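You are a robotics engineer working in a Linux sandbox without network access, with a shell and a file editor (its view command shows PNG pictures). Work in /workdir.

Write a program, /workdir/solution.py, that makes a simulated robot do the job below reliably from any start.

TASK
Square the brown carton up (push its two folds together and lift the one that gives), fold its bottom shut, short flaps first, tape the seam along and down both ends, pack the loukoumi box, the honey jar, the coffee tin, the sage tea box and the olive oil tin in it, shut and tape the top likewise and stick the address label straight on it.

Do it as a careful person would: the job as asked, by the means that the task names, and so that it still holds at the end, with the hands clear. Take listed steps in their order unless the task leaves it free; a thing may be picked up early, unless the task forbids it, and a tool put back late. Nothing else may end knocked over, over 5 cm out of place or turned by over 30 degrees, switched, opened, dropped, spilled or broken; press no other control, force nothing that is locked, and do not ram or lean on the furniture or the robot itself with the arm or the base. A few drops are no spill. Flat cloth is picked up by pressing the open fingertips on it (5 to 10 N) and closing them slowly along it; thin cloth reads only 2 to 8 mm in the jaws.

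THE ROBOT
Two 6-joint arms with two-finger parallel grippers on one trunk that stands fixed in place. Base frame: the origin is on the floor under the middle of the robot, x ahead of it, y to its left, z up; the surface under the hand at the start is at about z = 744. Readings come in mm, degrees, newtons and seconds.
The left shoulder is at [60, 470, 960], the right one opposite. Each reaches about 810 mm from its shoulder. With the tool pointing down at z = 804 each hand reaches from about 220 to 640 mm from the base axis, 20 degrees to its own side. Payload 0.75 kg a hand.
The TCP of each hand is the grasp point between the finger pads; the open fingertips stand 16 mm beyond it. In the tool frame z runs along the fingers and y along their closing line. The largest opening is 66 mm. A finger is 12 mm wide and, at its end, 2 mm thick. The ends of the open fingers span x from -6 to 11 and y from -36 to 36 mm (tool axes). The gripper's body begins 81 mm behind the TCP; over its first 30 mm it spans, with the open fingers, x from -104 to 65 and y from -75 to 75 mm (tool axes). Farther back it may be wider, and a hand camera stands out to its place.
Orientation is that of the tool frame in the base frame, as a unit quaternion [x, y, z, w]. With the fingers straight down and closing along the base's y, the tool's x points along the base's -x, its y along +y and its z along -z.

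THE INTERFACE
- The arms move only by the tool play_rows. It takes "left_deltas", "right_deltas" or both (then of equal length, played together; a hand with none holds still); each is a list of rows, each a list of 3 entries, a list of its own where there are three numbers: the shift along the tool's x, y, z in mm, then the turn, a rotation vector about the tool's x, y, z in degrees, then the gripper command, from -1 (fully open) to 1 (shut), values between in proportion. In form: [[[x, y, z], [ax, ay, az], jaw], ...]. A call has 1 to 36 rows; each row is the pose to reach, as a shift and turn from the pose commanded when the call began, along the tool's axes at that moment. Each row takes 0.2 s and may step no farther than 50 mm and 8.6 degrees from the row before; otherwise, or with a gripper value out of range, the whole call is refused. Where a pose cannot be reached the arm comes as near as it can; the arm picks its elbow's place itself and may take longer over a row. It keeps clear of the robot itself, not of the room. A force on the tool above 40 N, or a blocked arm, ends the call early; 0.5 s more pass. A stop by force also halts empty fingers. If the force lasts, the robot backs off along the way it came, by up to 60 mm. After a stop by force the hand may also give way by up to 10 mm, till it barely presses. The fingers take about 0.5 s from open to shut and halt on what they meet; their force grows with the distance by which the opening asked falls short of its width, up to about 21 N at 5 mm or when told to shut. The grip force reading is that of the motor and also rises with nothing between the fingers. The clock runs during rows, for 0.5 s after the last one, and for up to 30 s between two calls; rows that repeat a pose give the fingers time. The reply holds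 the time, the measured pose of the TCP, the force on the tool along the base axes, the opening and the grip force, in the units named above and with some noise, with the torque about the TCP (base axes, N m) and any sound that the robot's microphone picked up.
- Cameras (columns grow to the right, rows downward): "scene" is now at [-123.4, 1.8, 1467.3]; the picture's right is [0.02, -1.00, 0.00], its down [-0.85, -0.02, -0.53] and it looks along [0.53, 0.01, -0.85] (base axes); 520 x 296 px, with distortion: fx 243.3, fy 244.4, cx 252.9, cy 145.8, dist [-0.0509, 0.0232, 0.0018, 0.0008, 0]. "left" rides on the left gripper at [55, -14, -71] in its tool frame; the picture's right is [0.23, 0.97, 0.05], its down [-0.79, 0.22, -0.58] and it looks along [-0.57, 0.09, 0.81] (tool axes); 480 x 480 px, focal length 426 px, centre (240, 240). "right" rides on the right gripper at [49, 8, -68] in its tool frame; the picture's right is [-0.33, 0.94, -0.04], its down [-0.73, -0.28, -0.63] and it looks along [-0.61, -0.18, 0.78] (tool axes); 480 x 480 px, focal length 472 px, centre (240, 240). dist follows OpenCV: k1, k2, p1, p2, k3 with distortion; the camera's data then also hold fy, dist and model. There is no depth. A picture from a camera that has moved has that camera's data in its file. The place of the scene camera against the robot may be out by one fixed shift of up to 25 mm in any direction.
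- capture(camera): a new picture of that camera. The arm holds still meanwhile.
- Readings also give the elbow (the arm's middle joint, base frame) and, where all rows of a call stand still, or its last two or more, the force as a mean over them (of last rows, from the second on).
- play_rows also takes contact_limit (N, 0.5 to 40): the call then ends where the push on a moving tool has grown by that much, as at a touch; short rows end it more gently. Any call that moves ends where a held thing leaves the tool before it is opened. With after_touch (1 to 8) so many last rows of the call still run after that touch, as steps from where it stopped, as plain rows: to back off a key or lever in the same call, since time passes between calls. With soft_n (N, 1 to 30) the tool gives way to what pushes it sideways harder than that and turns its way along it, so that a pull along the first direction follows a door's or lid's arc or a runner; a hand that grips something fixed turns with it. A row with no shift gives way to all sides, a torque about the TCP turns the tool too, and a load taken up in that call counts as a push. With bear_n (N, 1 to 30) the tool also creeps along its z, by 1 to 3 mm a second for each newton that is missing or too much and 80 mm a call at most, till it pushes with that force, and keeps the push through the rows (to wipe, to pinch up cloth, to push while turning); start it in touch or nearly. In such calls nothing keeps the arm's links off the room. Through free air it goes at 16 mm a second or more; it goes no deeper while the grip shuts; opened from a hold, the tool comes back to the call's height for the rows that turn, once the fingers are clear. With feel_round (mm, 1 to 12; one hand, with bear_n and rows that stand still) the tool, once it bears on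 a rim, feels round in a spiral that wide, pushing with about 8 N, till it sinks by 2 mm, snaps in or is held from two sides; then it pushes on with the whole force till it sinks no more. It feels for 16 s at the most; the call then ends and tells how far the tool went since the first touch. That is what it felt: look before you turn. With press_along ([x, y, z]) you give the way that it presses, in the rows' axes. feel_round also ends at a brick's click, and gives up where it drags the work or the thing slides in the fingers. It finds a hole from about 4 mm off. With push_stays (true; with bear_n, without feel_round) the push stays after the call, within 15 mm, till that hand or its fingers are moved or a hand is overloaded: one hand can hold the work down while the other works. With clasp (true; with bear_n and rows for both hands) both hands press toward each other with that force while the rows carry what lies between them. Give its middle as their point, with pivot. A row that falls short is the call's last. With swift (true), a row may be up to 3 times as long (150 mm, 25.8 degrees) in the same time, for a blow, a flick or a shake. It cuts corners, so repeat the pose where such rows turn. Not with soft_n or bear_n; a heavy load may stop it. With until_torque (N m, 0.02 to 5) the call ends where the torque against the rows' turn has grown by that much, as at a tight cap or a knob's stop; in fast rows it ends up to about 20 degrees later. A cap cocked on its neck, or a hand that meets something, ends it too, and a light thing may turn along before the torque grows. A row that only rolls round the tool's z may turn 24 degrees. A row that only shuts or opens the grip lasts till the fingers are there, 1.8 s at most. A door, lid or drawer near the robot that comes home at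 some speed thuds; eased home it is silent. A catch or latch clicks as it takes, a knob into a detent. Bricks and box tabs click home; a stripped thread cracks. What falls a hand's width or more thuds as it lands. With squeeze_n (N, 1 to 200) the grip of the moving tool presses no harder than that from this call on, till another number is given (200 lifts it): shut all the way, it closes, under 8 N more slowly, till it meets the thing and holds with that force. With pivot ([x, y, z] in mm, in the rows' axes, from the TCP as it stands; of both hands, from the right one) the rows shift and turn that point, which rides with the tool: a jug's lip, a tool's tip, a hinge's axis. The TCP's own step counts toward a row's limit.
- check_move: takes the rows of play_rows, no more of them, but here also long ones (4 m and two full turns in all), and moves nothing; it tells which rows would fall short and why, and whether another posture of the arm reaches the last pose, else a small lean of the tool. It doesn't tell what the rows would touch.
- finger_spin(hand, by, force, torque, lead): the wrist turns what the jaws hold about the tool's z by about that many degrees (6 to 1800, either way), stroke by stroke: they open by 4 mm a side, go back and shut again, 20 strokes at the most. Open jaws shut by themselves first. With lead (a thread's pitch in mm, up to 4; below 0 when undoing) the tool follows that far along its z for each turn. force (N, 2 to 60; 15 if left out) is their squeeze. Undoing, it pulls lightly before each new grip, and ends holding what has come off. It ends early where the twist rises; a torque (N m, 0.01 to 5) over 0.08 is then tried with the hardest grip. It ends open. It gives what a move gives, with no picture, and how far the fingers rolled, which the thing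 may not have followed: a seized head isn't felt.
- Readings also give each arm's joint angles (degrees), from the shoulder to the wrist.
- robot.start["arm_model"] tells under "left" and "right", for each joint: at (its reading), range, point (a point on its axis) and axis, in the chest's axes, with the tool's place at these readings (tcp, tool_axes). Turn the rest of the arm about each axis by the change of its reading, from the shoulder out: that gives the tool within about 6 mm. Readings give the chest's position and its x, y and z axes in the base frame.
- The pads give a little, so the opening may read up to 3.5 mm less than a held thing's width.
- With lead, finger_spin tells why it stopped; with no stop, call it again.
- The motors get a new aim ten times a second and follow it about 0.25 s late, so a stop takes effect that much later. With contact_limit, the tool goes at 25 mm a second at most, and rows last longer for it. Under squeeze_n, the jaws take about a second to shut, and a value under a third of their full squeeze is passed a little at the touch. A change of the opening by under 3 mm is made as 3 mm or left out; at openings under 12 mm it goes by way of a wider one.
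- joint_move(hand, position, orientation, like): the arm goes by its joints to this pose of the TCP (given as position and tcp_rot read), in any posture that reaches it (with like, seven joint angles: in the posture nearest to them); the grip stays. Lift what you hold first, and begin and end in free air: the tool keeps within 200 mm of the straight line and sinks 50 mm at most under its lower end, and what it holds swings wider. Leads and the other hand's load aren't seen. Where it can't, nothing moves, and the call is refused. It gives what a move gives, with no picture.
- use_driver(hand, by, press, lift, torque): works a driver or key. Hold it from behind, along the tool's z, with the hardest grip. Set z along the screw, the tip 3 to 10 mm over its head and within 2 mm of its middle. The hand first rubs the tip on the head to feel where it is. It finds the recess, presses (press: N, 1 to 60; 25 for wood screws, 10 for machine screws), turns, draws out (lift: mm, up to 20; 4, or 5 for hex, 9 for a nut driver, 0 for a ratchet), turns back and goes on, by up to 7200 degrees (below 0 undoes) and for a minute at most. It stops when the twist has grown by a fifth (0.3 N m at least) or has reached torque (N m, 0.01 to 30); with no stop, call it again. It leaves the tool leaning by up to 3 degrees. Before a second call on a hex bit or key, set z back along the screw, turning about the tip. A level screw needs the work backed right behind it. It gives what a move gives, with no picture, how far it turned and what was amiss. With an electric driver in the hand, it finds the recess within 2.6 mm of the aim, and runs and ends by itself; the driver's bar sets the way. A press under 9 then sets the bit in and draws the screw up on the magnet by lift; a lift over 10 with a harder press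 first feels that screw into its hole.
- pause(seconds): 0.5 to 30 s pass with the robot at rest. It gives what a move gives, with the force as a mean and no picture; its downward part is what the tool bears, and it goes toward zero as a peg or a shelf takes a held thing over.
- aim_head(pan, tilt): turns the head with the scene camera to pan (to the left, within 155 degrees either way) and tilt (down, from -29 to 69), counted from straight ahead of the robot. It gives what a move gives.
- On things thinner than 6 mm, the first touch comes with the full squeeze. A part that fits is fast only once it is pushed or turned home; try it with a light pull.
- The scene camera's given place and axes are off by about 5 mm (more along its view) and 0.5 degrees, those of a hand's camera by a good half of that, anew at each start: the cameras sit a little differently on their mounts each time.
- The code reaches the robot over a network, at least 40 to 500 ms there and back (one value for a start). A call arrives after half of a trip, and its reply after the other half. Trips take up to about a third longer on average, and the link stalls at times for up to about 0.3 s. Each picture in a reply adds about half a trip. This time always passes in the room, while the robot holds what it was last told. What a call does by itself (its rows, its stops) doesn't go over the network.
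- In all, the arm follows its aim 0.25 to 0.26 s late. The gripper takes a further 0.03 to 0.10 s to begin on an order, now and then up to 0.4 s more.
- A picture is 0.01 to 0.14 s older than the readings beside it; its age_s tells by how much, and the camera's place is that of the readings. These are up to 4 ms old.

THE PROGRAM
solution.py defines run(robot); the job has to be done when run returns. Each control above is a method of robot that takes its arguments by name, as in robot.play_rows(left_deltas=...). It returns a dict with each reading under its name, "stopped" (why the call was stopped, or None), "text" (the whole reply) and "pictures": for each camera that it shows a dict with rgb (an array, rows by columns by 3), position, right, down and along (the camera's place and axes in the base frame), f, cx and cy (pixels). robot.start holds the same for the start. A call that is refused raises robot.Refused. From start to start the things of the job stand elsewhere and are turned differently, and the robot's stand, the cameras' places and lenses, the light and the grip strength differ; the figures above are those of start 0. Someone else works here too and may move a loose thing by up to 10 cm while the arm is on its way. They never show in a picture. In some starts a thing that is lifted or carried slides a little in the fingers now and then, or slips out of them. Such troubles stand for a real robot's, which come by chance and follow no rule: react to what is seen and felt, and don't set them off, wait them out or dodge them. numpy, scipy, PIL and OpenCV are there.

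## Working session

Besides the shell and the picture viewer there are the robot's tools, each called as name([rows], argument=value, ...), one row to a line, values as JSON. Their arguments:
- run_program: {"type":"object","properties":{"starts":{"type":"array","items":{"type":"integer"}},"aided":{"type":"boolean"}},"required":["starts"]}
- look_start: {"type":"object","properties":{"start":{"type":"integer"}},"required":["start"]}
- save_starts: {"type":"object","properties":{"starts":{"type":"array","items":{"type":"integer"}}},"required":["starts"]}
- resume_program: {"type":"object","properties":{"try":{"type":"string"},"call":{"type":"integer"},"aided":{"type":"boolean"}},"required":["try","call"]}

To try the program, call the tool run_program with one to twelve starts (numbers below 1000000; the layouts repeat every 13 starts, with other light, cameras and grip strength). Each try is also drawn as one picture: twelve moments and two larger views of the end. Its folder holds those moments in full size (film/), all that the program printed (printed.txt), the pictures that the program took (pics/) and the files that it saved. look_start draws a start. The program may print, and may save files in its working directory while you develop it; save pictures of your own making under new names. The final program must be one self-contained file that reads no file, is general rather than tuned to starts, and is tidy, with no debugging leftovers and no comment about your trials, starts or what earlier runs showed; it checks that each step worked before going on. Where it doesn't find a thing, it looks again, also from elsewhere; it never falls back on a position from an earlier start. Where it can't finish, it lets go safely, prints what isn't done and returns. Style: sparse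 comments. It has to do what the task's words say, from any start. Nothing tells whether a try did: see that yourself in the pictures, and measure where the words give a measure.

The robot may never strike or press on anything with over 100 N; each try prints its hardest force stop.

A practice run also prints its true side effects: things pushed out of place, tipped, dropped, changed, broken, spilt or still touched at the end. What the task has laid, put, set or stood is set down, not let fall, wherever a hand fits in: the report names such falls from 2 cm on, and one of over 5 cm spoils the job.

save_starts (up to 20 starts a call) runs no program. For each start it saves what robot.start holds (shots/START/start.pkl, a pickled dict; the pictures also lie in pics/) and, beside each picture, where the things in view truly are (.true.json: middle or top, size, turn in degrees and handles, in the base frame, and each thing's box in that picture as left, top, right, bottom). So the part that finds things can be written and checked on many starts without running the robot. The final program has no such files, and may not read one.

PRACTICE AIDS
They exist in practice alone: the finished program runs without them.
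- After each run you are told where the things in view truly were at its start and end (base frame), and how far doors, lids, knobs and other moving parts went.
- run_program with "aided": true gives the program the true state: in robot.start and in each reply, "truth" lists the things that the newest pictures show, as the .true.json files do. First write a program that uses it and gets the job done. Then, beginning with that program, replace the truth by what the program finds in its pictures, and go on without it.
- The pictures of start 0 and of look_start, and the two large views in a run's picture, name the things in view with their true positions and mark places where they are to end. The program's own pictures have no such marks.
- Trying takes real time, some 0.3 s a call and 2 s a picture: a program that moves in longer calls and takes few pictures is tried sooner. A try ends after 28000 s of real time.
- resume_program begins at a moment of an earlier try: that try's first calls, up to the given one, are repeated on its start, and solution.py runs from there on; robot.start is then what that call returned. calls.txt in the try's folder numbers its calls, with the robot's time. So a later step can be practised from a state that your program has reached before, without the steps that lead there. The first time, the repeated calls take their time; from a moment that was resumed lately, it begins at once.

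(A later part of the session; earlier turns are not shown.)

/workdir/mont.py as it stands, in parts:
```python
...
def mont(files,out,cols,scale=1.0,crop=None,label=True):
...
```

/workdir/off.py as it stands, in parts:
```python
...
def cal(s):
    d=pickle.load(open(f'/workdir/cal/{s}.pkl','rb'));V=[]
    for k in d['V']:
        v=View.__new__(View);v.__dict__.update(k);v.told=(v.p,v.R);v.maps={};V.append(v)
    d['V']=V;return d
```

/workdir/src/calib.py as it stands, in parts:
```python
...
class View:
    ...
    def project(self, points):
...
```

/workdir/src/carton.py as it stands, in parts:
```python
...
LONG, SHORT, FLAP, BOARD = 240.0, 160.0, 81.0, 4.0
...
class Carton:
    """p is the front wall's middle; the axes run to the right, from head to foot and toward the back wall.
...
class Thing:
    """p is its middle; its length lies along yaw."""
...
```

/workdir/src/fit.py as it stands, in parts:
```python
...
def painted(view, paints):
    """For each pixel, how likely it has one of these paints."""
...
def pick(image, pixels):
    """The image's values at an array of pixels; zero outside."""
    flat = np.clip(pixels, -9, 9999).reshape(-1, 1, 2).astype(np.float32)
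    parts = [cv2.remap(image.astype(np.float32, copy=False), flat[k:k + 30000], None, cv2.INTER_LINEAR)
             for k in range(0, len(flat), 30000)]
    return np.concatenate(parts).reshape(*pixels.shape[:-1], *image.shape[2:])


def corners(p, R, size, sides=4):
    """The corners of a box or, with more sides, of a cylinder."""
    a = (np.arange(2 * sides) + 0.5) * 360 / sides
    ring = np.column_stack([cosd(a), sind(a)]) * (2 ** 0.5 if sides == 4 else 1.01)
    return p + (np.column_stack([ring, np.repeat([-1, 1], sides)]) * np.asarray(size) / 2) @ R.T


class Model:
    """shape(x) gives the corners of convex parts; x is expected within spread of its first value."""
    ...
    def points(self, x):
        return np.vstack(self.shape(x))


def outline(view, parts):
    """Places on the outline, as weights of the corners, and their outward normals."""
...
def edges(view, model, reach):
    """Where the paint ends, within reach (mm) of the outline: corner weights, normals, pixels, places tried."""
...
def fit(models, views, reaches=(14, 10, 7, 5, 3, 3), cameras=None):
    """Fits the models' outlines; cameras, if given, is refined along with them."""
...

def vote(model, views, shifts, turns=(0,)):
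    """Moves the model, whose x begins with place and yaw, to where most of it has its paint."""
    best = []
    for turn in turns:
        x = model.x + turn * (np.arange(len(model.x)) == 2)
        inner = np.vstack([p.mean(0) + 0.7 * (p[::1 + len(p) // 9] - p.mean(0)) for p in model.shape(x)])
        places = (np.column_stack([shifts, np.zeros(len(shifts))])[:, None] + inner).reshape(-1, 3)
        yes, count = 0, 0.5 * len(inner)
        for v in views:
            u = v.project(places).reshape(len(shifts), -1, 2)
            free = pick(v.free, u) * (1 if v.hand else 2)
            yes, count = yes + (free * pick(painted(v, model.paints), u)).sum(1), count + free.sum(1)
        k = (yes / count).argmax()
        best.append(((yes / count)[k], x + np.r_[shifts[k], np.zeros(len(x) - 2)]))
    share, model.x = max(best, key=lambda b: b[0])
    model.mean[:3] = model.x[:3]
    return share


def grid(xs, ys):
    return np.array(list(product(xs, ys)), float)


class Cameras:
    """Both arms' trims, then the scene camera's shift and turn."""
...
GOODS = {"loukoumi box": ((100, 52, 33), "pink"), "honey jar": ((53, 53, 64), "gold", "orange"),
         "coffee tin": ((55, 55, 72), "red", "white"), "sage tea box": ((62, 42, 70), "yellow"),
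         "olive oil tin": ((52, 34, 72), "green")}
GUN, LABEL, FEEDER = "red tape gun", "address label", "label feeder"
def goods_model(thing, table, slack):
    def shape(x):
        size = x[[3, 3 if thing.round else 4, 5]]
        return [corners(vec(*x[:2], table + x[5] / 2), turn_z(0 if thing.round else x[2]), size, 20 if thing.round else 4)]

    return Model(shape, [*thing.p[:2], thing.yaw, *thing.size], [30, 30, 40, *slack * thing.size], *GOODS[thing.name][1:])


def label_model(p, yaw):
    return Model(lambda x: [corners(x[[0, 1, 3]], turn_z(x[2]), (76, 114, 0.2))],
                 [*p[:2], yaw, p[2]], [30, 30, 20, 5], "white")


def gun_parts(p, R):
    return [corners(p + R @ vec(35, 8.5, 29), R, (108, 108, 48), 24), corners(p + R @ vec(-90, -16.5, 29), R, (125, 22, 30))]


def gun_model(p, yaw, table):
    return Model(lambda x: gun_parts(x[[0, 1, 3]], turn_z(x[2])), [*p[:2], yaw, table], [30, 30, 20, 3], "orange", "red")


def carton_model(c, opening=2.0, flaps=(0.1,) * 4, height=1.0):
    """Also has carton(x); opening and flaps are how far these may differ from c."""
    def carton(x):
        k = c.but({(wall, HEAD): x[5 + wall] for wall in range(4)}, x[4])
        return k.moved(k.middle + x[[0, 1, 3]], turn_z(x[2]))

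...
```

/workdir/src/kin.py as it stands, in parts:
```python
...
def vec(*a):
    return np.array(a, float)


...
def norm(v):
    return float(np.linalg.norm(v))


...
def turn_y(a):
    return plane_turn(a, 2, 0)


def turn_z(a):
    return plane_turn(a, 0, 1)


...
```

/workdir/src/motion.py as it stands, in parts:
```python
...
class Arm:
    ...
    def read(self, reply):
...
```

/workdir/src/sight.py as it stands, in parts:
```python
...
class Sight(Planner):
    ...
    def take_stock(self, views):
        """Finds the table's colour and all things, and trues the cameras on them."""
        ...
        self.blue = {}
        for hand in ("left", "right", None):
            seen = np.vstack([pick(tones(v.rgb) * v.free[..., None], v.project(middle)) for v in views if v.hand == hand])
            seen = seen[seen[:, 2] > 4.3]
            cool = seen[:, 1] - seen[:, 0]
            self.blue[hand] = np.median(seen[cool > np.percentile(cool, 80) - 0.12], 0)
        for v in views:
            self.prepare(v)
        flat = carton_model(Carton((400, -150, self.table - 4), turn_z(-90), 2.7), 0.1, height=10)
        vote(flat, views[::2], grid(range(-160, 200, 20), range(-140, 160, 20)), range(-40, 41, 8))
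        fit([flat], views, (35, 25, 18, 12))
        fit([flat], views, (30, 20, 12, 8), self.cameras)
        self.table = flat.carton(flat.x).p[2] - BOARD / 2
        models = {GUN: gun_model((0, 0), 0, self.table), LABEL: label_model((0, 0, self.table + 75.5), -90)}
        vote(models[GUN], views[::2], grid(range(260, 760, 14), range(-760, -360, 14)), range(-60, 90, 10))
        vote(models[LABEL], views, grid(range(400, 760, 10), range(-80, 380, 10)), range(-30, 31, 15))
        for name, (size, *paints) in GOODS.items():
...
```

```bash
cd /workdir && cat src/dev.py off.py t.py par dry.py; cat f8.py; cat lc lg; cat mkcal.py
```

```text
import pickle, json, os, time, traceback
np.set_printoptions(precision=1, suppress=True, linewidth=190)
LOG = open("log.txt", "w")
REC, VIEWS, TRUTH = [], [], {}
DEV = dict(n=0)


def log(*a):
    print(*a, file=LOG, flush=True)


def carton_line():
    s = ""
    for k, t in sorted(TRUTH.items()):
        if t["n"] >= DEV["moved"]:
            if "now" in t:
                s += " " + "".join(w[0] for w in k.split()[2:]) + "=%.0f" % t["now"]
            elif k in ("brown carton", "red tape gun"):
                s += f" [{k.split()[-1]} {t['centre']} y{t['yaw']} t{t['tilt']}]"
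            elif k == "brown carton inside":
                s += f" [in {t['top']} y{t['yaw']}]"
    return s.replace(".0", "")


_call, _look = Rig.call, Rig.look
DEV["moved"] = 0


def dev_call(self, name, **kw):
    DEV["n"] += 1
    r = _call(self, name, **kw)
    for t in r.get("truth", []) if name == "capture" else []:
        TRUTH[t["name"]] = dict(t, n=DEV["n"])
    if name != "capture":
        DEV["moved"] = DEV["n"]
        REC.append(dict(n=DEV["n"], f=name, kw=kw, r={k: v for k, v in r.items() if k not in ("truth", "text")}))
        extra = [l for l in r["text"].split("\n") if not l.startswith(("left_", "right_", "chest", "head", "time", "truth")) and "allow a turn" not in l]
        if extra:
            log(DEV["n"], "  !!", extra)
    return r


_check = Rig.check


def dev_check(self, reply, arms):
    for a in arms:
        log(DEV["n"], a.name[0], "p", a.p.round(), "e", a.p - a.aim.p, logm(a.R @ a.aim.R.T), "q", a.q.round(), "F", a.force.round(), "w", a.width)
        REC[-1][a.name] = dict(q=a.q, true_q=a.true_q, aim_q=a.aim_q, sent=a.sent, p=a.p, R=a.R, aim=(a.aim.p, a.aim.R, a.aim.push), trail=a.trail, br=(a.bias, a.rub), jaw=a.aim.jaw, load=(a.load, a.load_at, a.push_at, a.held))
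    _check(self, reply, arms)


def dev_look(self, arm=None):
    v = _look(self, arm)
    v.n = DEV["n"]
    v.truth = {k: t for k, t in TRUTH.items() if t["n"] >= DEV["moved"]}
    v.arms = {a.name: (a.true_q, a.trim, a.width) for a in self.arms}
    VIEWS.append(v)
    log(DEV["n"], "pic", arm.name if arm else "scene")
    return v


Rig.call, Rig.look, Rig.check = dev_call, dev_look, dev_check


def dev_rig(robot, start, call=0, run=None):
    DEV["n"] = call
    s = robot.start
    first = pickle.load(open(f"/workdir/shots/{start}/start.pkl", "rb"))
    s["pictures"] = first["pictures"]
    for t in s.get("truth", []):
        TRUTH[t["name"]] = dict(t, n=call)
    rig = globals().get('Job', Planner)(robot)
    cal = pickle.load(open(f"/workdir/cal/{start}.pkl", "rb"))
    for a, t in zip(rig.arms, cal["trims"]):
        a.trim, a.mount = t, cal["mount"][a.name]
        a.read(s)
        a.aim, a.aim_q = Way(a.p, a.R, SHUT if s[a.name + "_gripper_force"] > 5 or a.width < 3 else jaw_for(a.width)), a.true_q
    rig.table = cal["table"]
    import glob
    rig.things = {}
    for f in glob.glob(f"/workdir/shots/{start}/pics/*.true.json"):
        d = json.load(open(f))
        for t in (d if isinstance(d, list) else d["things"]):
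            if "carton" not in t["name"] and "foot_top_z" in t:
                rig.things[t["name"]] = Thing(t["name"], t["centre"], t["yaw"], t["size"]); rig.room[t["name"]] = rig.things[t["name"]].box()
    if run:
        old = [r for r in pickle.load(open(f"/workdir/runs/{run:03d}_start{start}/rec.pkl", "rb")) if r["n"] <= call]
        REC.extend(old)
        for r in old:
            for a in rig.arms:
                if a.name in r:
                    d = r[a.name]
                    a.aim, a.aim_q, a.sent, a.trail = Way(d["aim"][0], d["aim"][1], d.get("jaw", a.aim.jaw), d["aim"][2]), d["aim_q"], d["sent"], d["trail"]
                    a.bias, a.rub = d.get("br", (a.bias, a.rub))
                    a.load, a.load_at, a.push_at, a.held = d.get("load", (0.0, np.zeros(3), np.zeros(3), []))
    return rig


def run(robot):
    try:
        main(robot)
    except Exception:
        e = traceback.format_exc().split("\n"); log("\n".join(l for l in e if "~~" not in l and "^^" not in l and not l.startswith("  File"))[-700:])
    pickle.dump(REC, open("rec.pkl", "wb"))
    pickle.dump([vars(v) for v in VIEWS], open("views.pkl", "wb"))

def gun_in_hand(R):
    t=TRUTH['red tape gun'];c,h=vec(*t['centre']),vec(*t['handles'][0])
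    log('  gun centre in tool',R.R.T@(c-R.p),'handle',R.R.T@(h-R.p),t.get('size'),t.get('foot_top_z'))

NAMES = dict(front=FRONT, right=RIGHT, back=BACK, left=LEFT)
DRY = os.getcwd() == "/tmp/dry"
def namings(c):
    return [c, c.half_turned(), c.upended(), c.upended().half_turned()]
def true_carton(guess, truth=None):
    if DRY:
        if not os.path.exists("first.pkl"): return guess
        truth = pickle.load(open("first.pkl", "rb")); os.remove("first.pkl")
    pts, flaps, opening = {}, {}, None
    for k, t in (truth or TRUTH).items():
        w = k.split()
        if w[1:2] != ["carton"] or w[-1] == "inside" or (truth is None and t["n"] < DEV["moved"]): continue
        key = FRONT if len(w) == 2 else NAMES[w[2]] if w[3] == "wall" else (NAMES[w[2]], HEAD if w[3] == "bottom" else FOOT)
        pts[key] = vec(*t["centre"])
        if isinstance(key, tuple): flaps[key] = t["now"]
        elif key: opening = 180 - t["now"] if key == BACK else t["now"]
    if len(pts) < 3 or opening is None:
        log("   no truth"); return guess
    B = Carton(np.zeros(3), np.eye(3), opening).but(flaps).boards()
    m, w = np.array([B[k].p for k in pts]), np.array(list(pts.values()))
    R = Rotation.align_vectors(w - w.mean(0), m - m.mean(0))[0].as_matrix()
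    c = Carton(w.mean(0) - R @ m.mean(0), R, opening, {k: flaps.get(k, np.nan) for k in guess.flaps})
    c = max(namings(c), key=lambda k: np.trace(k.R.T @ guess.R))
    return c.but({k: f for k, f in guess.flaps.items() if np.isnan(c.flaps[k])})
def aided_carton(g, *a, **k):
    g.look(); g.look(g.left); g.look(g.right)
    g.carton = true_carton(g.carton); log("   C", DEV["n"], tell(g.carton)); return g.carton
def aided_thing(g, name):
    g.look(); t = TRUTH.get(name)
    if t and t["n"] >= DEV["moved"] and not DRY: g.things[name] = Thing(name, t["centre"], t["yaw"], t["size"])
    g.room[name] = g.things[name].box(); return g.things[name]
Job.see_carton, Job.see_thing = aided_carton, aided_thing
Job.room_at = lambda g, p: min(distance(p, g.room.values()), p[0] - 290)
def inside(g):
    c = g.carton
    for k in LAYOUT:
        t = TRUTH.get(k)
        if t and t["n"] >= DEV["moved"] and norm(t["centre"] - c.middle) < 150:
            log("   in", k, ((t["centre"] - c.middle) @ c.R)[[0, 2]].round(), "yaw %.0f" % wrap(t["yaw"] - c.yaw, 180), "tilt", t["tilt"], vec(*t["foot_top_z"]) - g.table)
def tell(c):
    return f"mid {c.middle.round()} yaw {heading(c.R[:,0]):.0f} up {c.R[2].round(2).tolist()} open {c.opening:.0f} H{[round(c.flaps[w,HEAD]) for w in range(4)]} F{[round(c.flaps[w,FOOT]) for w in range(4)]}"
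_choose = Planner.choose
def dev_choose(self, arm, options, *a, **k):
    t = time.time(); w, q = _choose(self, arm, options, *a, **k)
    z = w[-1].R[:, 2]
    DEV[arm.name] = ("   chose", arm.name[0], "of", len(options), "score %.1f gap %.1f" % self.rating, "tilt %.0f toward %.0f" % (np.degrees(np.arccos(-z[2])), heading(z)), q[-1].round(), "%.1fs" % (time.time() - t))
    return w, q
Planner.choose = dev_choose
_travel = Planner.travel
def dev_travel(self, arm, goal, *a, **k):
    if arm.name in DEV: log(*DEV.pop(arm.name))
    _travel(self, arm, goal, *a, **k)
Planner.travel = dev_travel
_ps = Handling.plan_slide
def dev_ps(self, *a):
    r = _ps(self, *a); DRY and log("   ps", a[0], r[:2]); return r
Handling.plan_slide = dev_ps
if DRY: expect = lambda *a: None
def aided_gun(g):
    g.look(); g.look(g.left); g.look(g.right); R = g.right
    if DRY: return
    t = TRUTH['red tape gun']; c, h = R.R.T @ (vec(*t['centre']) - R.p), R.R.T @ (vec(*t['handles'][0]) - R.p)
    u = unit((c - h) * [1, 0, 1]); G = np.column_stack([u, Y, np.cross(u, Y)])
    g.gun = h * [1, 0, 1] - G @ vec(-96, -16.5, 29), G
    log('  gun', DEV["n"], h, 'roller', g.gun[0] + G @ ROLLER)
def spy(g):
    heard = REC[-1]['r'].get('heard'); c = g.carton; aided_carton(g); k, g.carton = g.carton, c
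    if getattr(g, 'gun', None) and not DRY:
        t = TRUTH['red tape gun']; cc, h = vec(*t['centre']), vec(*t['handles'][0]); a, n = k.R[:, 0], k.R[:, 2]
        r = rot(n, -18.3) @ unit(cc - h) * 236.5 + h - k.middle - 64.5 * Z; u = rot(n, -10) @ unit(cc - h)
        log('   roller s %.0f z %.0f o %.0f lean %.0f' % (r @ a, r[2], r @ n, np.degrees(np.arctan2(-u @ a, -u[2]))), g.right.width, g.right.force.round(), heard or '')
Job.see_gun, Job.spy = aided_gun, spy
def spy_label(g):
    g.look(); g.look(g.left); g.look(g.right); t = TRUTH.get("address label", {})
    log("   label", DEV["n"], t.get("n"), [t.get(k) for k in ("centre", "size", "yaw", "tilt", "foot_top_z")], g.left.tip.round(), g.left.width, g.left.force.round())
import pickle,sys,os,glob
from sheet import rundir
from mont import mont
for f in ('kin','calib','motion','plan','carton','fit','sight'): exec(open(f'/workdir/src/{f}.py').read())
np.set_printoptions(precision=1,suppress=True,linewidth=190)
def views(run):
    out={}
    for d in pickle.load(open(rundir(run)+'/views.pkl','rb')):
        v=View.__new__(View);v.__dict__.update(d);out[v.n]=v
    return out
def ortho(v,o,e1,e2,r1,r2,s=3,grid=20):
    A,B=np.meshgrid(np.arange(r1[0],r1[1],1/s),np.arange(r2[1],r2[0],-1/s))
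    u=v.project(o+A.reshape(-1,1)*e1+B.reshape(-1,1)*e2).astype(np.float32).reshape(*A.shape,2)
    im=cv2.remap(v.rgb[:,:,::-1],u,None,cv2.INTER_CUBIC);im=(255*(im/255.)**.7).astype(np.uint8);g=im.copy()
    for k in range(-1000,1000,grid):
        x=int((k-r1[0])*s);y=int((r2[1]-k)*s)
        cv2.line(g,(x,0),(x,9999),(0,255,0),1);cv2.line(g,(0,y),(9999,y),(0,255,0),1)
    im=cv2.addWeighted(im,.75,g,.25,0)
    for k in range(-1000,1000,grid):
        cv2.putText(im,str(k),(int((k-r1[0])*s),10),0,.35,(0,255,255));cv2.putText(im,str(k),(0,int((r2[1]-k)*s)),0,.35,(0,255,255))
    return im
import json
def shot(st):
    S=pickle.load(open(f'/workdir/shots/{st}/start.pkl','rb'));TR={}
    for f in glob.glob(f'/workdir/shots/{st}/pics/*.true.json'):
        d=json.load(open(f))
        for t in (d if isinstance(d,list) else d['things']): TR[t['name']]=t
    return S,TR
def cal(s):
    d=pickle.load(open(f'/workdir/cal/{s}.pkl','rb'));V=[]
    for k in d['V']:
        v=View.__new__(View);v.__dict__.update(k);v.told=(v.p,v.R);v.maps={};V.append(v)
    d['V']=V;return d
from off import *
import time
for s in map(int,sys.argv[1:]):
    d=cal(s);V=d['V'];TR=d['TR'];g=Sight.__new__(Sight);g.table=744.;g.cameras=Cameras(d['trims'],d['cov']);t0=time.time()
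    flat,M=g.take_stock(V);c=flat.carton(flat.x);t=TR['brown carton'];f=lambda a:' '.join('%.0f'%k for k in a)
    o=f"{s} {time.time()-t0:.0f}s C {f(c.p-t['centre'])} y{wrap(c.yaw-t['yaw']):.0f} {flat.match:.2f}"
    for k,m in M.items():
        t=TR[k];o+=f" |{k[:3]} {f(m.x[:2]-t['centre'][:2])}"+(f" y{wrap(m.x[2]-t['yaw'],180):.0f}" if k[:3] not in('hon','cof') else '')
        o+=(" s "+f((m.x[3:]-t['size'])[::1+(k[:3] in('hon','cof'))]) if k in GOODS else ' z%.0f'%(m.x[3]-d['table']-75.5*(k==LABEL)))+' %.2f'%m.match
    print(o.replace('-0 ','0 ').replace(' 0.',' .'),flush=True)
    pickle.dump((g.cameras.x,g.blue,flat.x,{k:m.x for k,m in M.items()},g.table),open(f'/tmp/st{s}.pkl','wb'))
#!/bin/bash
export OMP_NUM_THREADS=1 OPENBLAS_NUM_THREADS=1; python3 $1 0 1 2 3 4 5 6 > /tmp/a.txt 2>&1 & python3 $1 7 8 9 10 11 12 > /tmp/b.txt 2>&1; wait; cat /tmp/a.txt /tmp/b.txt
"""dry.py START | RUN[:start] CALL : kinematic dry run of solution.py"""
import sys,os,pickle,json,glob,runpy,copy
from off import *
if len(sys.argv)>2:
    d=rundir(sys.argv[1]);st=int(d.split('start')[1]);rec=[r for r in pickle.load(open(d+'/rec.pkl','rb')) if r['n']<=int(sys.argv[2])][-1]['r']
    tr={}
    for v in views(sys.argv[1]).values():
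        if v.n<=int(sys.argv[2])+1:
            tr.update(v.truth)
            if sum('carton' in k for k in v.truth)>3: os.makedirs('/tmp/dry',exist_ok=True);pickle.dump(v.truth,open('/tmp/dry/first.pkl','wb'))
else: st=int(sys.argv[1]);rec={};tr={}
S=pickle.load(open(f'/workdir/shots/{st}/start.pkl','rb'));S.update(rec)
TR={}
for f in glob.glob(f'/workdir/shots/{st}/pics/*.true.json'):
    d=json.load(open(f))
    for t in (d if isinstance(d,list) else d['things']): TR[t['name']]=t
TR.update(tr);S['truth']=list(TR.values())
class Fake:
    class Refused(Exception): pass
    def __init__(s):
        s.start=S;s.s={k:v for k,v in S.items() if k not in('pictures','truth')};s.s['text']='time';s.s['stopped']=None;s.t=0
    def put(s,h,p,R,near=None):
        near=np.delete(near or s.s[h+'_joint angles'],2)
        q=sorted(postures(h,p,R),key=lambda q:np.abs(wrap(q-near)).sum())[0]
        s.s[h+'_joint angles']=np.insert(q,2,0).tolist();s.s[h+'_position']=p.tolist();s.s[h+'_tcp_rot']=Rotation.from_matrix(R).as_quat().tolist()
    def joint_move(s,hand,position,orientation,like):
        s.put(hand,vec(*position),Rotation.from_quat(orientation).as_matrix(),like);return dict(s.s)
    def play_rows(s,**k):
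        for h in SIDE:
            p,R=vec(*s.s[h+'_position']),Rotation.from_quat(s.s[h+'_tcp_rot']).as_matrix();pd,pr=np.zeros(3),np.eye(3)
            for d,r,j in k.get(h+'_deltas',[]):
                if norm(d-pd)>50 or norm(logm(pr.T@expm(r)))>8.6: raise s.Refused(f'row too long {h} {norm(d-pd):.0f} {norm(logm(pr.T@expm(r))):.1f} row {k[h+"_deltas"].index([d,r,j])}')
                pd,pr=vec(*d),expm(r);s.put(h,p+R@pd,R@pr);s.s[h+'_grip_width']=33*(1-j)
        return dict(s.s)
    def capture(s,camera): return dict(pictures=S['pictures'],truth=S['truth'])
    def aim_head(s,**k): return dict(s.s)
    pause=aim_head
os.makedirs('/tmp/dry',exist_ok=True);os.chdir('/tmp/dry')
fake=Fake()
if len(sys.argv)>2:
    for r in pickle.load(open(rundir(sys.argv[1])+'/rec.pkl','rb')):
        for h in SIDE:
            if r['n']<=int(sys.argv[2]) and h in r and r[h]['sent'] is not None: fake.put(h,*r[h]['sent'],np.insert(r[h]['q'],2,0).tolist())
runpy.run_path('/workdir/solution.py')['run'](fake)
L=open('log.txt').read()
if 'Traceback' in L or 'Error' in L or 'Trouble' in L: print([l for l in L.split(chr(10)) if ' p [' in l][-2:],L[L.find('Traceback'):]);sys.exit(1)
print('dry ok')
def setup(robot,call,run,taped=False):
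    g=dev_rig(robot,0,call,run=run)
    g.room['leaflet']=Box((904,-190,880),turn_z(9),(190,420,270))
    t=g.things['red tape gun']=Thing('red tape gun',(618,-587,770),40,(310,125,56));g.room[t.name]=t.box()
    a=turn_z(-85)[:,0]
    g.carton=Carton((336,-153,876),rot(a,-90)@turn_z(-85),86).but({(w,FOOT if taped else HEAD):90 for w in range(4)})
    return g,g.left,g.right,g.see_carton()
#!/bin/bash
/workdir/lg $1 | grep -v -e pic -e chose -e '^[0-9]* [lr] p ' | cut -c1-170
#!/bin/bash
cd /workdir; d=$(python3 -c "from sheet import rundir;print(rundir('${1:-last}'))"); sed -E 's/\. /  /g; s/\.\]/]/g; s/ +/ /g; s/\[ /[/g' $d/log.txt
from off import *
import time
for s in map(int,sys.argv[1:]):
    V=list(views(f'{67+(s==12)}:{s}').values());H=[v for v in V if v.hand];TR={}
    for v in V: TR.update(v.truth)
    for h in SIDE:
        m=cv2.erode((np.percentile([v.rgb.max(2) for v in H if v.hand==h],80,axis=0)>70).astype(np.uint8),np.ones((15,15)))>0
        for v in H:
            if v.hand==h: v.free=m
    t=time.time();tr=feature_tracks(H);trims,cov,P=adjust(H,tr)
    for v in H: v.place(trims[int(v.hand=='right')])
    T=TR['honey jar']['foot_top_z'][0];L=TR['address label'];on=P[np.linalg.norm(P-L['centre'],axis=1)<45]
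    print(s,len(tr),len(P),'%.0fs'%(time.time()-t),'label dz %.1f n %d'%(np.median(on[:,2])-T-75.5,len(on)),np.bincount([i for k in tr for i,_ in k],minlength=24)//10)
    pickle.dump(dict(V=[vars(v) for v in V],TR=TR,trims=trims,cov=cov,P=P,table=T,tracks=tr,mount={v.hand:v.mount for v in H}),open(f'cal/{s}.pkl','wb'))
```

```bash
cd /workdir && sed -i 's/carton,sight/carton,fit,sight/' mk && ./par t.py; cat mont.py sheet.py pick.py; python3 -c "
from off import *
d=cal(0);print([(v.hand,v.n) for v in d['V']]); print({k:(t.get('centre'),t.get('size'),t.get('yaw')) for k,t in d['TR'].items() if 'carton' not in k})"
```

```text
0 6s C 3 -2 5 y0 .85 |red 2 -1 y0 z3 .84 |add 4 -2 y0 z4 .96 |lou 4 -1 y-1 s -1 -1 -1 .97 |hon -218 178 s 6 3 .12 |cof 5 -2 s -3 -1 .67 |sag 4 -1 y0 s -1 0 -2 .83 |oli 4 -3 y0 s -3 -2 -2 .86
1 5s C -3 0 4 y0 .86 |red 0 1 y1 z2 .78 |add -3 1 y0 z1 .94 |lou -3 1 y0 s -1 -1 -1 .95 |hon -2 1 s -2 -2 .76 |cof 128 -165 s 8 5 .17 |sag -3 1 y1 s -1 -1 -2 .86 |oli -4 0 y0 s -2 -2 -2 .86
2 6s C 7 0 7 y0 .85 |red 8 0 y1 z6 .81 |add 220 -209 y-12 z-1 .09 |lou 6 1 y0 s -1 0 -1 .91 |hon 68 -401 s -2 -9 .03 |cof 342 -140 s 6 -2 .19 |sag 6 0 y0 s 0 -1 -1 .68 |oli 7 2 y90 s -18 14 -2 .66
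3 6s C -3 -5 4 y0 .89 |red -3 77 y24 z1 .09 |add 1 -6 y-1 z2 .94 |lou 0 -3 y-1 s -1 0 -2 .91 |hon -1 -4 s -1 -2 .60 |cof 359 -394 s 4 -1 .29 |sag 0 -6 y89 s -21 19 -2 .78 |oli 1 -4 y-1 s -3 -1 -2 .82
4 6s C 4 3 6 y1 .89 |red 8 3 y1 z4 .86 |add 2 5 y1 z4 .95 |lou 3 4 y0 s -1 -1 -1 .94 |hon 228 -264 s -2 -3 .05 |cof 116 323 s -2 -2 .06 |sag 2 4 y0 s -1 0 0 .77 |oli 2 4 y0 s -1 -2 -2 .83
5 6s C 0 -3 2 y-1 .89 |red 2 -3 y1 z-2 .83 |add 0 -5 y-1 z1 .92 |lou 0 -4 y-1 s -1 -1 -1 .92 |hon 239 -221 s -1 -4 .05 |cof 435 -299 s 2 -12 .23 |sag 1 -5 y0 s -1 -2 -1 .73 |oli 0 -4 y90 s -20 17 -2 .91
6 5s C 9 3 3 y1 .75 |red 14 4 y1 z2 .78 |add 6 4 y0 z2 .96 |lou -27 2 y-89 s 7 5 -3 .35 |hon 6 2 s -1 -2 .72 |cof 312 -269 s 10 9 .22 |sag 4 4 y1 s -2 -1 -2 .75 |oli 4 2 y1 s -1 -1 -4 .92
7 6s C 6 3 6 y0 .86 |red 12 5 y1 z6 .87 |add 2 7 y1 z5 .97 |lou 3 6 y1 s -1 -1 -2 .97 |hon 52 -239 s 2 -1 .09 |cof 0 5 s -2 -2 .73 |sag 0 4 y1 s -1 0 -3 .83 |oli 1 6 y2 s -2 -2 -2 .79
8 5s C 1 -1 2 y0 .87 |red 4 2 y0 z2 .78 |add 0 0 y0 z0 .94 |lou 0 -1 y0 s -1 -1 -1 .95 |hon 197 245 s 3 -2 .03 |cof 0 -1 s -3 -2 .68 |sag 0 -1 y0 s -1 -1 -1 .87 |oli 1 0 y-1 s -2 -1 -3 .90
9 5s C 3 2 4 y0 .80 |red 3 3 y2 z4 .73 |add 4 1 y0 z1 .95 |lou 4 2 y-1 s -1 -1 -1 .94 |hon 474 -411 s -4 -6 .06 |cof 5 2 s -3 -1 .61 |sag 5 3 y-90 s -21 19 -1 .83 |oli 4 2 y-1 s -1 -2 -2 .90
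10 6s C 0 1 4 y0 .86 |red 3 1 y1 z2 .73 |add -2 3 y0 z1 .86 |lou -2 1 y1 s -1 0 -1 .99 |hon -2 1 s -2 -1 .61 |cof 262 -128 s 4 -1 .22 |sag -3 1 y0 s -1 -1 -2 .87 |oli -3 2 y1 s -2 -2 -2 .85
11 6s C -5 0 5 y0 .82 |red -5 0 y0 z4 .78 |add -4 0 y0 z2 .93 |lou -4 1 y-1 s 0 0 -1 .86 |hon 169 -379 s 4 -3 .03 |cof 204 -33 s 3 -3 .24 |sag -4 1 y0 s -1 -1 0 .87 |oli -4 1 y0 s -2 -1 -2 .90
12 5s C 4 0 4 y0 .85 |red 6 1 y1 z-1 .76 |add 4 0 y0 z2 .96 |lou 4 0 y0 s -2 -1 -1 .93 |hon -9 -379 s 0 -5 .04 |cof 4 0 s -3 -2 .71 |sag 4 -1 y0 s -1 -1 -2 .85 |oli 4 0 y0 s -2 -1 -2 .93
import sys,cv2,numpy as np
def mont(files,out,cols,scale=1.0,crop=None,label=True):
    ims=[]
    for f in files:
        im=cv2.imread(f) if isinstance(f,str) else f
        if crop: im=im[crop[1]:crop[3],crop[0]:crop[2]]
        im=cv2.resize(im,None,fx=scale,fy=scale,interpolation=cv2.INTER_CUBIC if scale>1 else cv2.INTER_AREA)
        if label and isinstance(f,str): cv2.putText(im,f[-28:],(2,12),0,0.4,(0,255,255),1)
        ims.append(im)
    h=max(i.shape[0] for i in ims);w=max(i.shape[1] for i in ims)
    rows=(len(ims)+cols-1)//cols
    o=np.zeros((rows*h,cols*w,3),np.uint8)
    for k,i in enumerate(ims): o[k//cols*h:k//cols*h+i.shape[0],k%cols*w:k%cols*w+i.shape[1]]=i
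    cv2.imwrite(out,o)
if __name__=='__main__':
    mont(sys.argv[4:],sys.argv[1],int(sys.argv[2]),float(sys.argv[3]))
#!/usr/bin/env python3
"""sheet.py RUN[:start] cams(l/r/s) [from] [to] [cols] [scale] [out] ; numbers are call numbers"""
import sys,glob,cv2,numpy as np,os,pickle
from mont import mont
def rundir(s):
    s=str(s).split(':')
    if s[0]=='last': s[0]=sorted(os.listdir('/workdir/runs'))[-1].split('_')[0]
    return sorted(glob.glob('/workdir/runs/%03d_*'%int(s[0])+('start'+s[1] if len(s)>1 else '')))[0]
if __name__=='__main__':
  a=sys.argv[2:]+[None]*6
  lo=int(a[1] or 1);hi=int(a[2] or 99999)
  ims=[]
  for v in pickle.load(open(rundir(sys.argv[1])+'/views.pkl','rb')):
    c=v['hand'] or 'scene'
    if c[0] in a[0] and lo<=v['n']<=hi:
        im=v['rgb'][:,:,::-1]
        if c!='scene':
            k=int(np.round(np.degrees(np.arctan2(v['R'][2,0],-v['R'][2,1]))/90))
            im=np.rot90(im,k).copy()
        else:
            q=(np.array([400,-150,850])-v['p'])@v['R'];u=q[:2]/q[2]*v['focal']+v['centre'];w=int(v['focal'][0]*float(os.environ.get('Z',0.75)))
            im=cv2.resize(cv2.getRectSubPix(im.copy(),(w,w),tuple(u)),(480,480),interpolation=cv2.INTER_CUBIC)
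        im=(255*(im/255.)**0.75).astype(np.uint8)
        cv2.putText(im,str(v['n'])+c[0],(3,26),0,1,(0,255,255),2); ims.append(im)
  ims=ims or [np.zeros((20,20,3),np.uint8)]
  mont(ims,a[5] or '/workdir/v/a.png',int(a[3] or 5),float(a[4] or 0.6)); print(len(ims))
#!/usr/bin/env python3
"""pick.py RUN cols scale n1 n2 ... : chosen pictures"""
import sys,cv2,numpy as np,pickle,os
from mont import mont
from sheet import rundir
V=pickle.load(open(rundir(sys.argv[1])+'/views.pkl','rb'));ims=[]
for n in map(int,sys.argv[4:]):
    v=V[n] if n<0 else min(V,key=lambda v:abs(v['n']-n));im=v['rgb'][:,:,::-1];c=v['hand'] or 'scene'
    if v['hand']: im=np.rot90(im,int(np.round(np.degrees(np.arctan2(v['R'][2,0],-v['R'][2,1]))/90))).copy()
    else:
        q=(np.array([400,-150,850])-v['p'])@v['R'];u=q[:2]/q[2]*v['focal']+v['centre'];w=int(v['focal'][0]*float(os.environ.get('Z',0.75)))
        im=cv2.resize(cv2.getRectSubPix(im.copy(),(w,w),tuple(u)),(480,480),interpolation=cv2.INTER_CUBIC)
    im=(255*(im/255.)**0.75).astype(np.uint8);cv2.putText(im,str(v['n'])+c[0],(3,26),0,1,(0,255,255),2);ims.append(im)
mont(ims,'/workdir/v/a.png',int(sys.argv[2]),float(sys.argv[3]))
[('left', 7), ('left', 9), ('left', 11), ('left', 13), ('left', 15), ('left', 17), ('left', 19), ('left', 21), ('left', 23), ('left', 25), ('left', 28), ('left', 30), ('right', 33), ('right', 36), ('right', 38), ('right', 40), ('right', 42), ('right', 44), ('right', 46), ('right', 48), ('right', 51), ('right', 53), ('right', 55), ('right', 57), (None, 59)]
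{'loukoumi box': ([358.0, 102.0, 761.0], [100.0, 52.0, 34.0], 27.0), 'honey jar': ([561.0, 271.0, 775.0], [50.0, 50.0, 62.0], -93.0), 'coffee tin': ([426.0, 236.0, 782.0], [58.0, 58.0, 76.0], 5.0), 'sage tea box': ([335.0, 230.0, 779.0], [62.0, 42.0, 70.0], -167.0), 'olive oil tin': ([671.0, 144.0, 782.0], [55.0, 36.0, 76.0], -80.0), 'address label': ([486.0, 102.0, 819.0], [76.0, 114.0, 0.0], -76.0), 'notched rail': ([431.0, 742.0, 776.0], [195.0, 4.0, 49.0], 3.0), 'slotted rack': ([387.0, 761.0, 754.0], [117.0, 109.0, 19.0], 2.0), 'wind shield': ([386.0, 796.0, 790.0], [97.0, 4.0, 76.0], 2.0), 'red tape gun': ([618.0, -587.0, 773.0], [307.0, 125.0, 58.0], 40.0), 'label feeder': ([511.0, 108.0, 782.0], [120.0, 118.0, 75.0], -76.0)}
```

```bash
cd /workdir && cat > t2.py <<'E'
from off import *
ims=[]
for s in (2,3,6,11):
    d=cal(s);V=d['V'];ims.append(cv2.resize(V[-1].rgb[:,:,::-1],None,fx=1.7,fy=1.7,interpolation=cv2.INTER_CUBIC))
mont(ims,'v/a.png',2)
E
python3 t2.py
```

```text
(no output)
```

View /workdir/v/a.png

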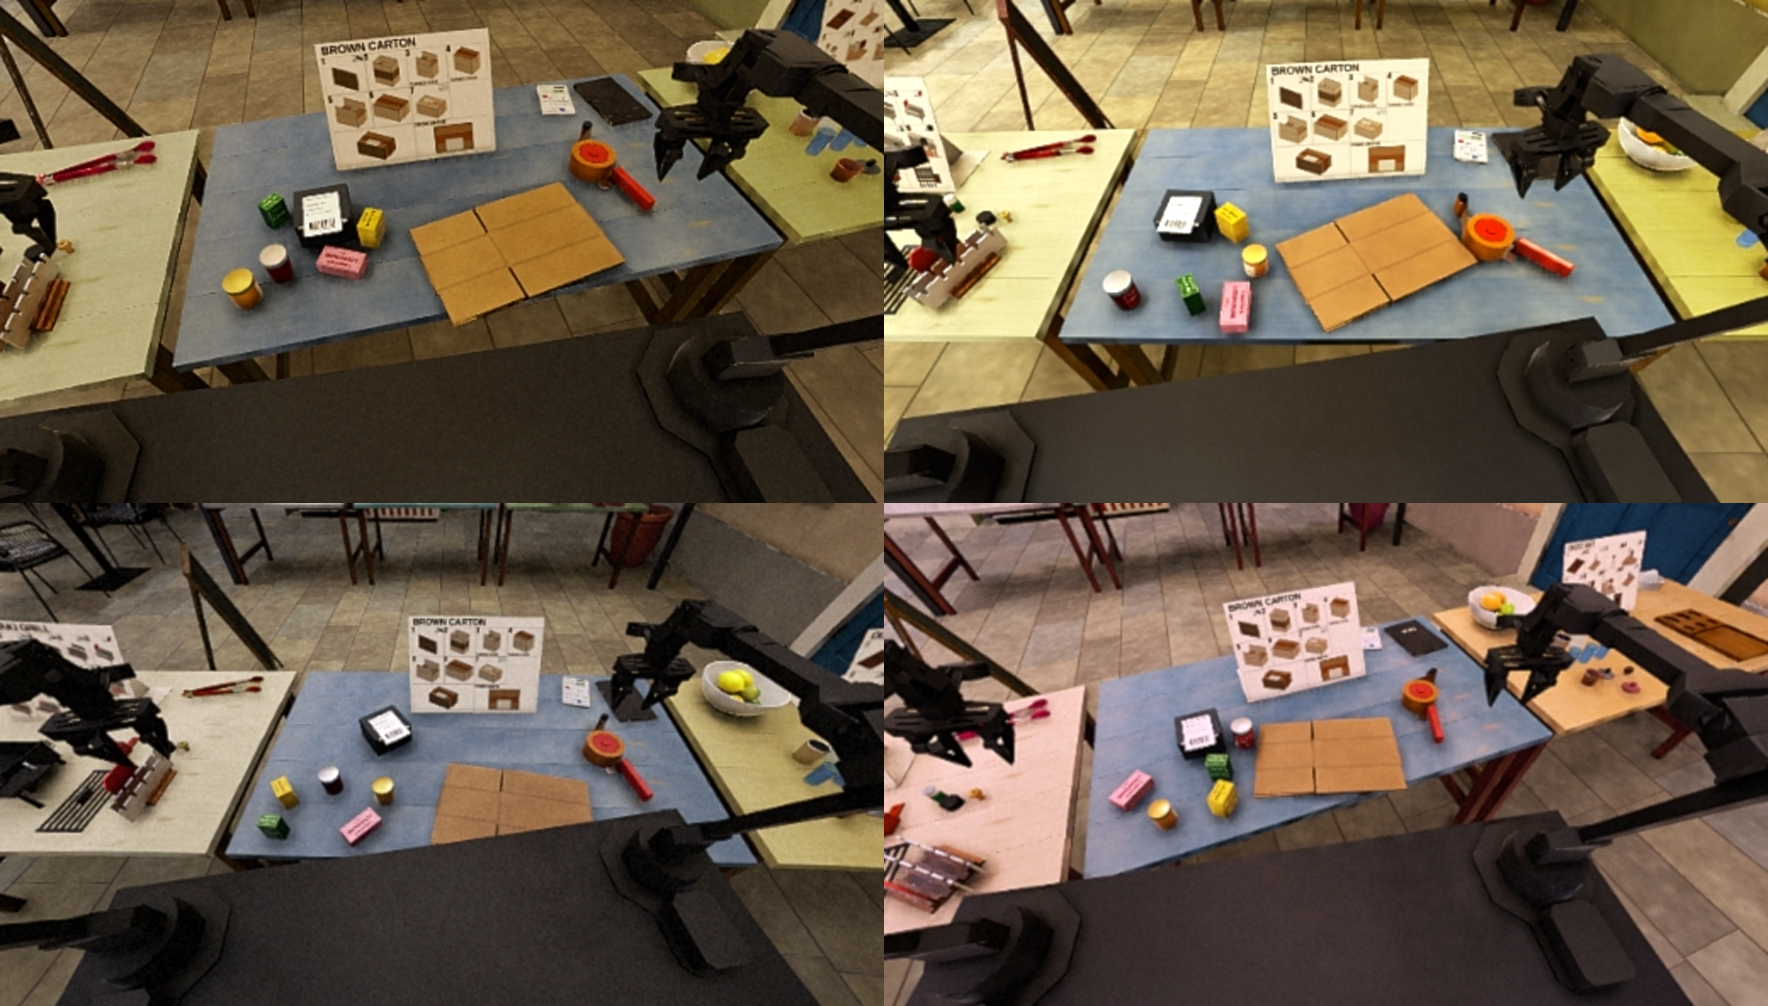

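```bash
cd /workdir && python3 - <<'E'
import re
s=open('src/fit.py').read()
a=s.index('def vote(');b=s.index('def grid(')
s=s[:a]+'''def likely_places(model, views, xs, ys, turns):
    """Values of x, which begins with place and yaw, at which the model has more of its paint than around."""
    shifts, shares = grid(xs, ys), []
    for turn in turns:
        parts = model.shape(model.x + turn * (np.arange(len(model.x)) == 2))
        inner = np.vstack([p.mean(0) + 0.7 * (p[::1 + len(p) // 9] - p.mean(0)) for p in parts])
        places = (np.column_stack([shifts, np.zeros(len(shifts))])[:, None] + inner).reshape(-1, 3)
        yes, count = 0, 0.5 * len(inner)
        for v in views:
            u = v.project(places).reshape(len(shifts), -1, 2)
            free = pick(v.free, u) * (1 if v.hand else 2)
            yes, count = yes + (free * pick(painted(v, model.paints), u)).sum(1), count + free.sum(1)
        shares.append(yes / count)
    share = np.max(shares, 0).reshape(len(xs), -1).astype(np.float32)
    span = int(1.5 * np.ptp(inner[:, :2], axis=0).max() / (xs[1] - xs[0])) | 1
    merit = (share - 0.7 * cv2.morphologyEx(share, cv2.MORPH_OPEN, np.ones((span, span)))).ravel()
    while merit.max() > 0.05:
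        k = merit.argmax()
        merit[np.linalg.norm(shifts - shifts[k], axis=1) < 35] = 0
        yield model.x + np.r_[shifts[k], turns[np.argmax(shares, 0)[k]], np.zeros(len(model.x) - 3)]


def find(model, views, xs, ys, turns=(0,), spins=(0,), reaches=(18, 14, 10, 7, 5, 3, 3)):
    """Fits the model at the likeliest places, in each of the spins, till its outline is there."""
    best = copy(model)
    for _, x in zip(range(8), likely_places(model, views, xs, ys, turns)):
        for spin in spins:
            m = copy(model)
            m.x = m.mean = x + spin * (np.arange(len(x)) == 2)
            fit([m], views, reaches)
            best = max(best, m, key=lambda k: k.match - 0.002 * norm((k.x - k.mean) / k.spread) ** 2)
        if best.match > 0.55:
            break
    return best


def without(views, parts):
    """The views with these convex parts blanked out."""
    views = [copy(v) for v in views]
    for v in views:
        mask = np.zeros(v.free.shape, np.uint8)
        for part in parts:
            if ((part - v.p) @ v.R[:, 2]).min() > 10:
                cv2.fillConvexPoly(mask, cv2.convexHull(v.project(part).round().astype(np.int32)), 1)
        v.free = v.free & (cv2.dilate(mask, np.ones((3, 3))) == 0)
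    return views


'''+s[b:]
s=s.replace('''def gun_parts(''','''def leaflet_model(yaw, table):
    def shape(x):
        R = turn_z(x[2]) @ turn_y(x[3])
        return [corners(vec(*x[:2], table) + R[:, 2] * x[5] / 2, R, (2, x[4], x[5]))]

    return Model(shape, [0, 0, yaw, 25, 420, 297], [40, 40, 20, 5, 20, 20], "white")


def gun_parts(''')
open('src/fit.py','w').write(s)
s=open('src/sight.py').read()
a=s.index('        flat = carton_model(')
s=s[:a]+'''        flat = find(carton_model(Carton((400, -150, self.table - 4), turn_z(-90), 2.7), 0.1, height=10), views[::2],
                    range(-160, 200, 20), range(-140, 160, 20), range(-40, 41, 8), reaches=(35, 25, 18, 12, 8, 5))
        fit([flat], views, (30, 20, 12, 8), self.cameras)
        self.table = flat.carton(flat.x).p[2] - BOARD
        rest = without(views, flat.shape(flat.x))
        models = {GUN: find(gun_model((0, 0), 0, self.table), rest, range(260, 760, 16), range(-760, -360, 16), range(-60, 90, 12)),
                  LABEL: find(label_model((0, 0, self.table + 75.5), -90), rest, range(400, 760, 10), range(-80, 380, 10),
                              range(-30, 31, 15))}
        self.leaflet = find(leaflet_model(0, self.table), rest, range(560, 1060, 20), range(-500, 200, 20), range(-24, 25, 12),
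                            reaches=(50, 35, 25, 18, 12, 8, 5))
        for name, (size, *_) in GOODS.items():
            models[name] = find(goods_model(Thing(name, (0, 0, 0), 0, size), self.table, 0.06), rest, range(200, 780, 8),
                                range(-120, 480, 8), spins=(0,) if size[0] == size[1] else range(0, 180, 30))
        fit([flat, *models.values()], views, (8, 5, 4, 3), self.cameras)
        return flat, models
'''
open('src/sight.py','w').write(s)
s=open('t.py').read()
s=s.replace("    print(o.re","    o+=' |L '+f(g.leaflet.x)+' %.2f'%g.leaflet.match\n    print(o.re")
open('t.py','w').write(s)
E
./par t.py
```

```text
0 8s C 3 -2 3 y0 .85 |red 2 -1 y0 z1 .84 |add 4 -2 y0 z2 .96 |lou 4 -1 y-1 s -1 -1 -1 .96 |hon 5 -3 s -3 -1 .74 |cof 6 -3 s -3 -1 .67 |sag 5 -1 y0 s -1 0 -2 .84 |oli 4 -3 y0 s -3 -2 -2 .86 |L 814 -227 -5 26 339 298 .54
1 8s C -3 0 2 y0 .86 |red 0 1 y1 z0 .78 |add -3 1 y0 z-1 .94 |lou -3 1 y0 s -1 -1 -1 .95 |hon -2 1 s -2 -2 .74 |cof -3 2 s -3 -2 .60 |sag -3 1 y1 s -1 -1 -2 .86 |oli -4 0 y0 s -2 -2 -2 .85 |L 759 -51 4 8 430 268 .27
2 8s C 7 0 6 y0 .85 |red 8 1 y1 z4 .80 |add 7 0 y0 z3 .40 |lou 6 1 y0 s -1 0 -1 .90 |hon 7 2 s 0 -2 .68 |cof 8 1 s -2 -1 .67 |sag 6 1 y0 s 0 -1 -1 .67 |oli 7 2 y0 s -3 -1 -2 .67 |L 779 -93 2 28 427 304 .64
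3 7s C -3 -5 2 y0 .89 |red -6 -2 y0 z-2 .69 |add 1 -6 y-1 z0 .94 |lou 0 -3 y-1 s -1 0 -2 .91 |hon 0 -4 s -1 -2 .60 |cof 3 -4 s -2 -1 .72 |sag 0 -6 y-1 s -1 0 -2 .78 |oli 2 -4 y-1 s -3 -1 -2 .83 |L 741 -230 -5 29 333 303 .67
4 7s C 4 3 4 y1 .88 |red 8 3 y1 z2 .86 |add 2 5 y1 z2 .95 |lou 3 4 y0 s -1 0 -1 .94 |hon 3 4 s -2 -1 .68 |cof 2 5 s -2 -1 .36 |sag 2 4 y0 s -1 0 -1 .77 |oli 2 4 y0 s -1 -2 -2 .83 |L 695 -190 -5 31 392 304 .28
5 7s C 0 -3 0 y-1 .89 |red 2 -3 y1 z-4 .83 |add 1 -5 y-1 z-1 .93 |lou 0 -4 y-1 s -1 -1 -1 .92 |hon 0 -4 s -2 -1 .71 |cof 1 -4 s -3 0 .71 |sag 1 -5 y0 s -1 -2 -1 .73 |oli 0 -4 y0 s -2 -1 -2 .90 |L 731 -186 -13 29 420 301 .81
6 10s C 9 3 1 y1 .75 |red 13 4 y1 z1 .77 |add 6 4 y0 z0 .96 |lou 1 8 y1 s -17 0 -3 .63 |hon 6 2 s -1 -2 .70 |cof 6 3 s -2 -6 .52 |sag 3 4 y1 s -2 -1 -1 .73 |oli 3 2 y1 s -1 -1 -4 .93 |L 717 -241 -18 32 392 307 .20
7 8s C 6 3 4 y0 .86 |red 12 5 y1 z4 .87 |add 2 7 y1 z3 .97 |lou 3 6 y1 s -1 -1 -2 .97 |hon 1 4 s -2 -3 .69 |cof 0 5 s -2 -2 .73 |sag 0 4 y1 s -1 0 -3 .83 |oli 1 6 y2 s -2 -2 -2 .79 |L 642 -365 -12 28 421 303 .65
8 8s C 1 0 0 y0 .87 |red 4 2 y0 z0 .78 |add 0 0 y0 z-2 .94 |lou 0 -1 y0 s -1 -1 0 .95 |hon 0 0 s -3 -2 .69 |cof 0 -1 s -3 -2 .69 |sag 0 -1 y0 s -1 -1 0 .87 |oli 1 0 y-1 s -2 -1 -3 .90 |L 741 -191 0 11 418 270 .16
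9 7s C 3 2 1 y0 .80 |red 3 3 y1 z2 .72 |add 4 1 y0 z-1 .95 |lou 4 2 y-1 s -1 -1 -1 .94 |hon 5 2 s -2 -1 .68 |cof 5 2 s -3 -1 .61 |sag 5 3 y0 s -1 -1 -1 .84 |oli 4 2 y-1 s -1 -2 -2 .91 |L 684 -270 2 31 384 304 .23
10 7s C 0 1 2 y0 .86 |red 3 1 y1 z0 .72 |add -2 3 y0 z-1 .86 |lou -2 1 y1 s -1 0 -1 .99 |hon -2 1 s -2 -1 .61 |cof -2 2 s -3 -1 .66 |sag -3 1 y0 s -1 -1 -2 .88 |oli -3 2 y1 s -2 -1 -2 .85 |L 698 -186 -4 29 405 303 .65
11 6s C -5 0 3 y0 .82 |red -5 0 y0 z2 .78 |add -4 0 y0 z-1 .93 |lou -4 1 y-1 s 0 0 -2 .86 |hon -4 1 s -1 -2 .79 |cof -4 1 s -3 0 .66 |sag -4 1 y0 s -1 -1 -1 .87 |oli -4 1 y0 s -2 -1 -3 .90 |L 777 -88 12 29 334 303 .65
12 7s C 4 -1 2 y0 .85 |red 6 1 y1 z-3 .76 |add 4 0 y0 z0 .96 |lou 4 0 y0 s -2 -1 -1 .94 |hon 4 0 s -2 -2 .66 |cof 4 0 s -3 -2 .69 |sag 4 -1 y0 s -2 -1 -1 .81 |oli 4 0 y-1 s -2 -2 -2 .94 |L 846 -107 10 30 391 304 .29
```

```bash
cd /workdir && cat >> off.py <<'E'
def crop(v,m,size=240,reach=4,paint=False,pad=1.25):
    P=m.points(m.x);W,n=outline(v,m.shape(m.x))
    if len(n)<8: return None
    u=W@v.project(P);c=(u.min(0)+u.max(0))/2;w=np.ptp(u,axis=0).max()*pad+10;k=size/w
    A=np.array([[k,0,size/2-k*c[0]],[0,k,size/2-k*c[1]]])
    src=(255*(v.rgb[:,:,::-1]/255.)**.75).astype(np.uint8) if not paint else np.dstack([(painted(v,m.paints)*255).astype(np.uint8)]*3)
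    src=src.copy();src[~v.free]=src[~v.free]//2+np.uint8([60,0,60])
    im=cv2.warpAffine(src,A,(size,size),flags=cv2.INTER_CUBIC)
    for p in u: cv2.circle(im,tuple((p*k+A[:,2]).round().astype(int)),1,(0,255,0),-1)
    for p in edges(v,m,reach)[2]: cv2.circle(im,tuple((p*k+A[:,2]).round().astype(int)),0,(0,0,255),-1)
    cv2.putText(im,str(getattr(v,'n',''))+(v.hand or 's')[0],(2,12),0,.45,(0,255,255));return im
def stock(s):
    d=cal(s);V=d['V'];g=Sight.__new__(Sight);g.table=744.;g.cameras=Cameras(d['trims'],d['cov']);return (g,V,*g.take_stock(V))
E
cat > t2.py <<'E'
from off import *
ims=[]
for s,k in ((2,LABEL),(4,'coffee tin'),(6,'loukoumi box'),(6,'L'),(8,'L')):
    g,V,flat,M=stock(s);m=M.get(k,g.leaflet);print(s,{h:b.round(2).tolist() for h,b in g.blue.items()})
    ok=[v for v in V if crop(v,m) is not None];ok=[ok[i] for i in np.linspace(0,len(ok)-1,4).astype(int)]
    for v in ok: ims+=[crop(v,m,190),crop(v,m,190,paint=True)]
mont(ims,'v/a.png',8)
E
python3 t2.py | sed -E 's/([0-9]\.[0-9]{2})[0-9]+/\1/g'
```

```text
2 {'left': [-0.00, -0.07, 4.98], 'right': [-0.07, -0.01, 4.88], None: [-0.0, -0.02, 4.82]}
4 {'left': [-0.05, 0.07, 4.96], 'right': [-0.05, 0.02, 4.78], None: [-0.03, 0.07, 4.92]}
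6 {'left': [-0.12, 0.0, 5.05], 'right': [-0.10, 0.17, 5.11], None: [-0.05, 0.10, 5.11]}
6 {'left': [-0.12, 0.0, 5.05], 'right': [-0.10, 0.17, 5.11], None: [-0.05, 0.10, 5.11]}
8 {'left': [-0.10, 0.11, 5.05], 'right': [-0.09, 0.11, 5.0], None: [-0.17, 0.07, 5.07]}
```

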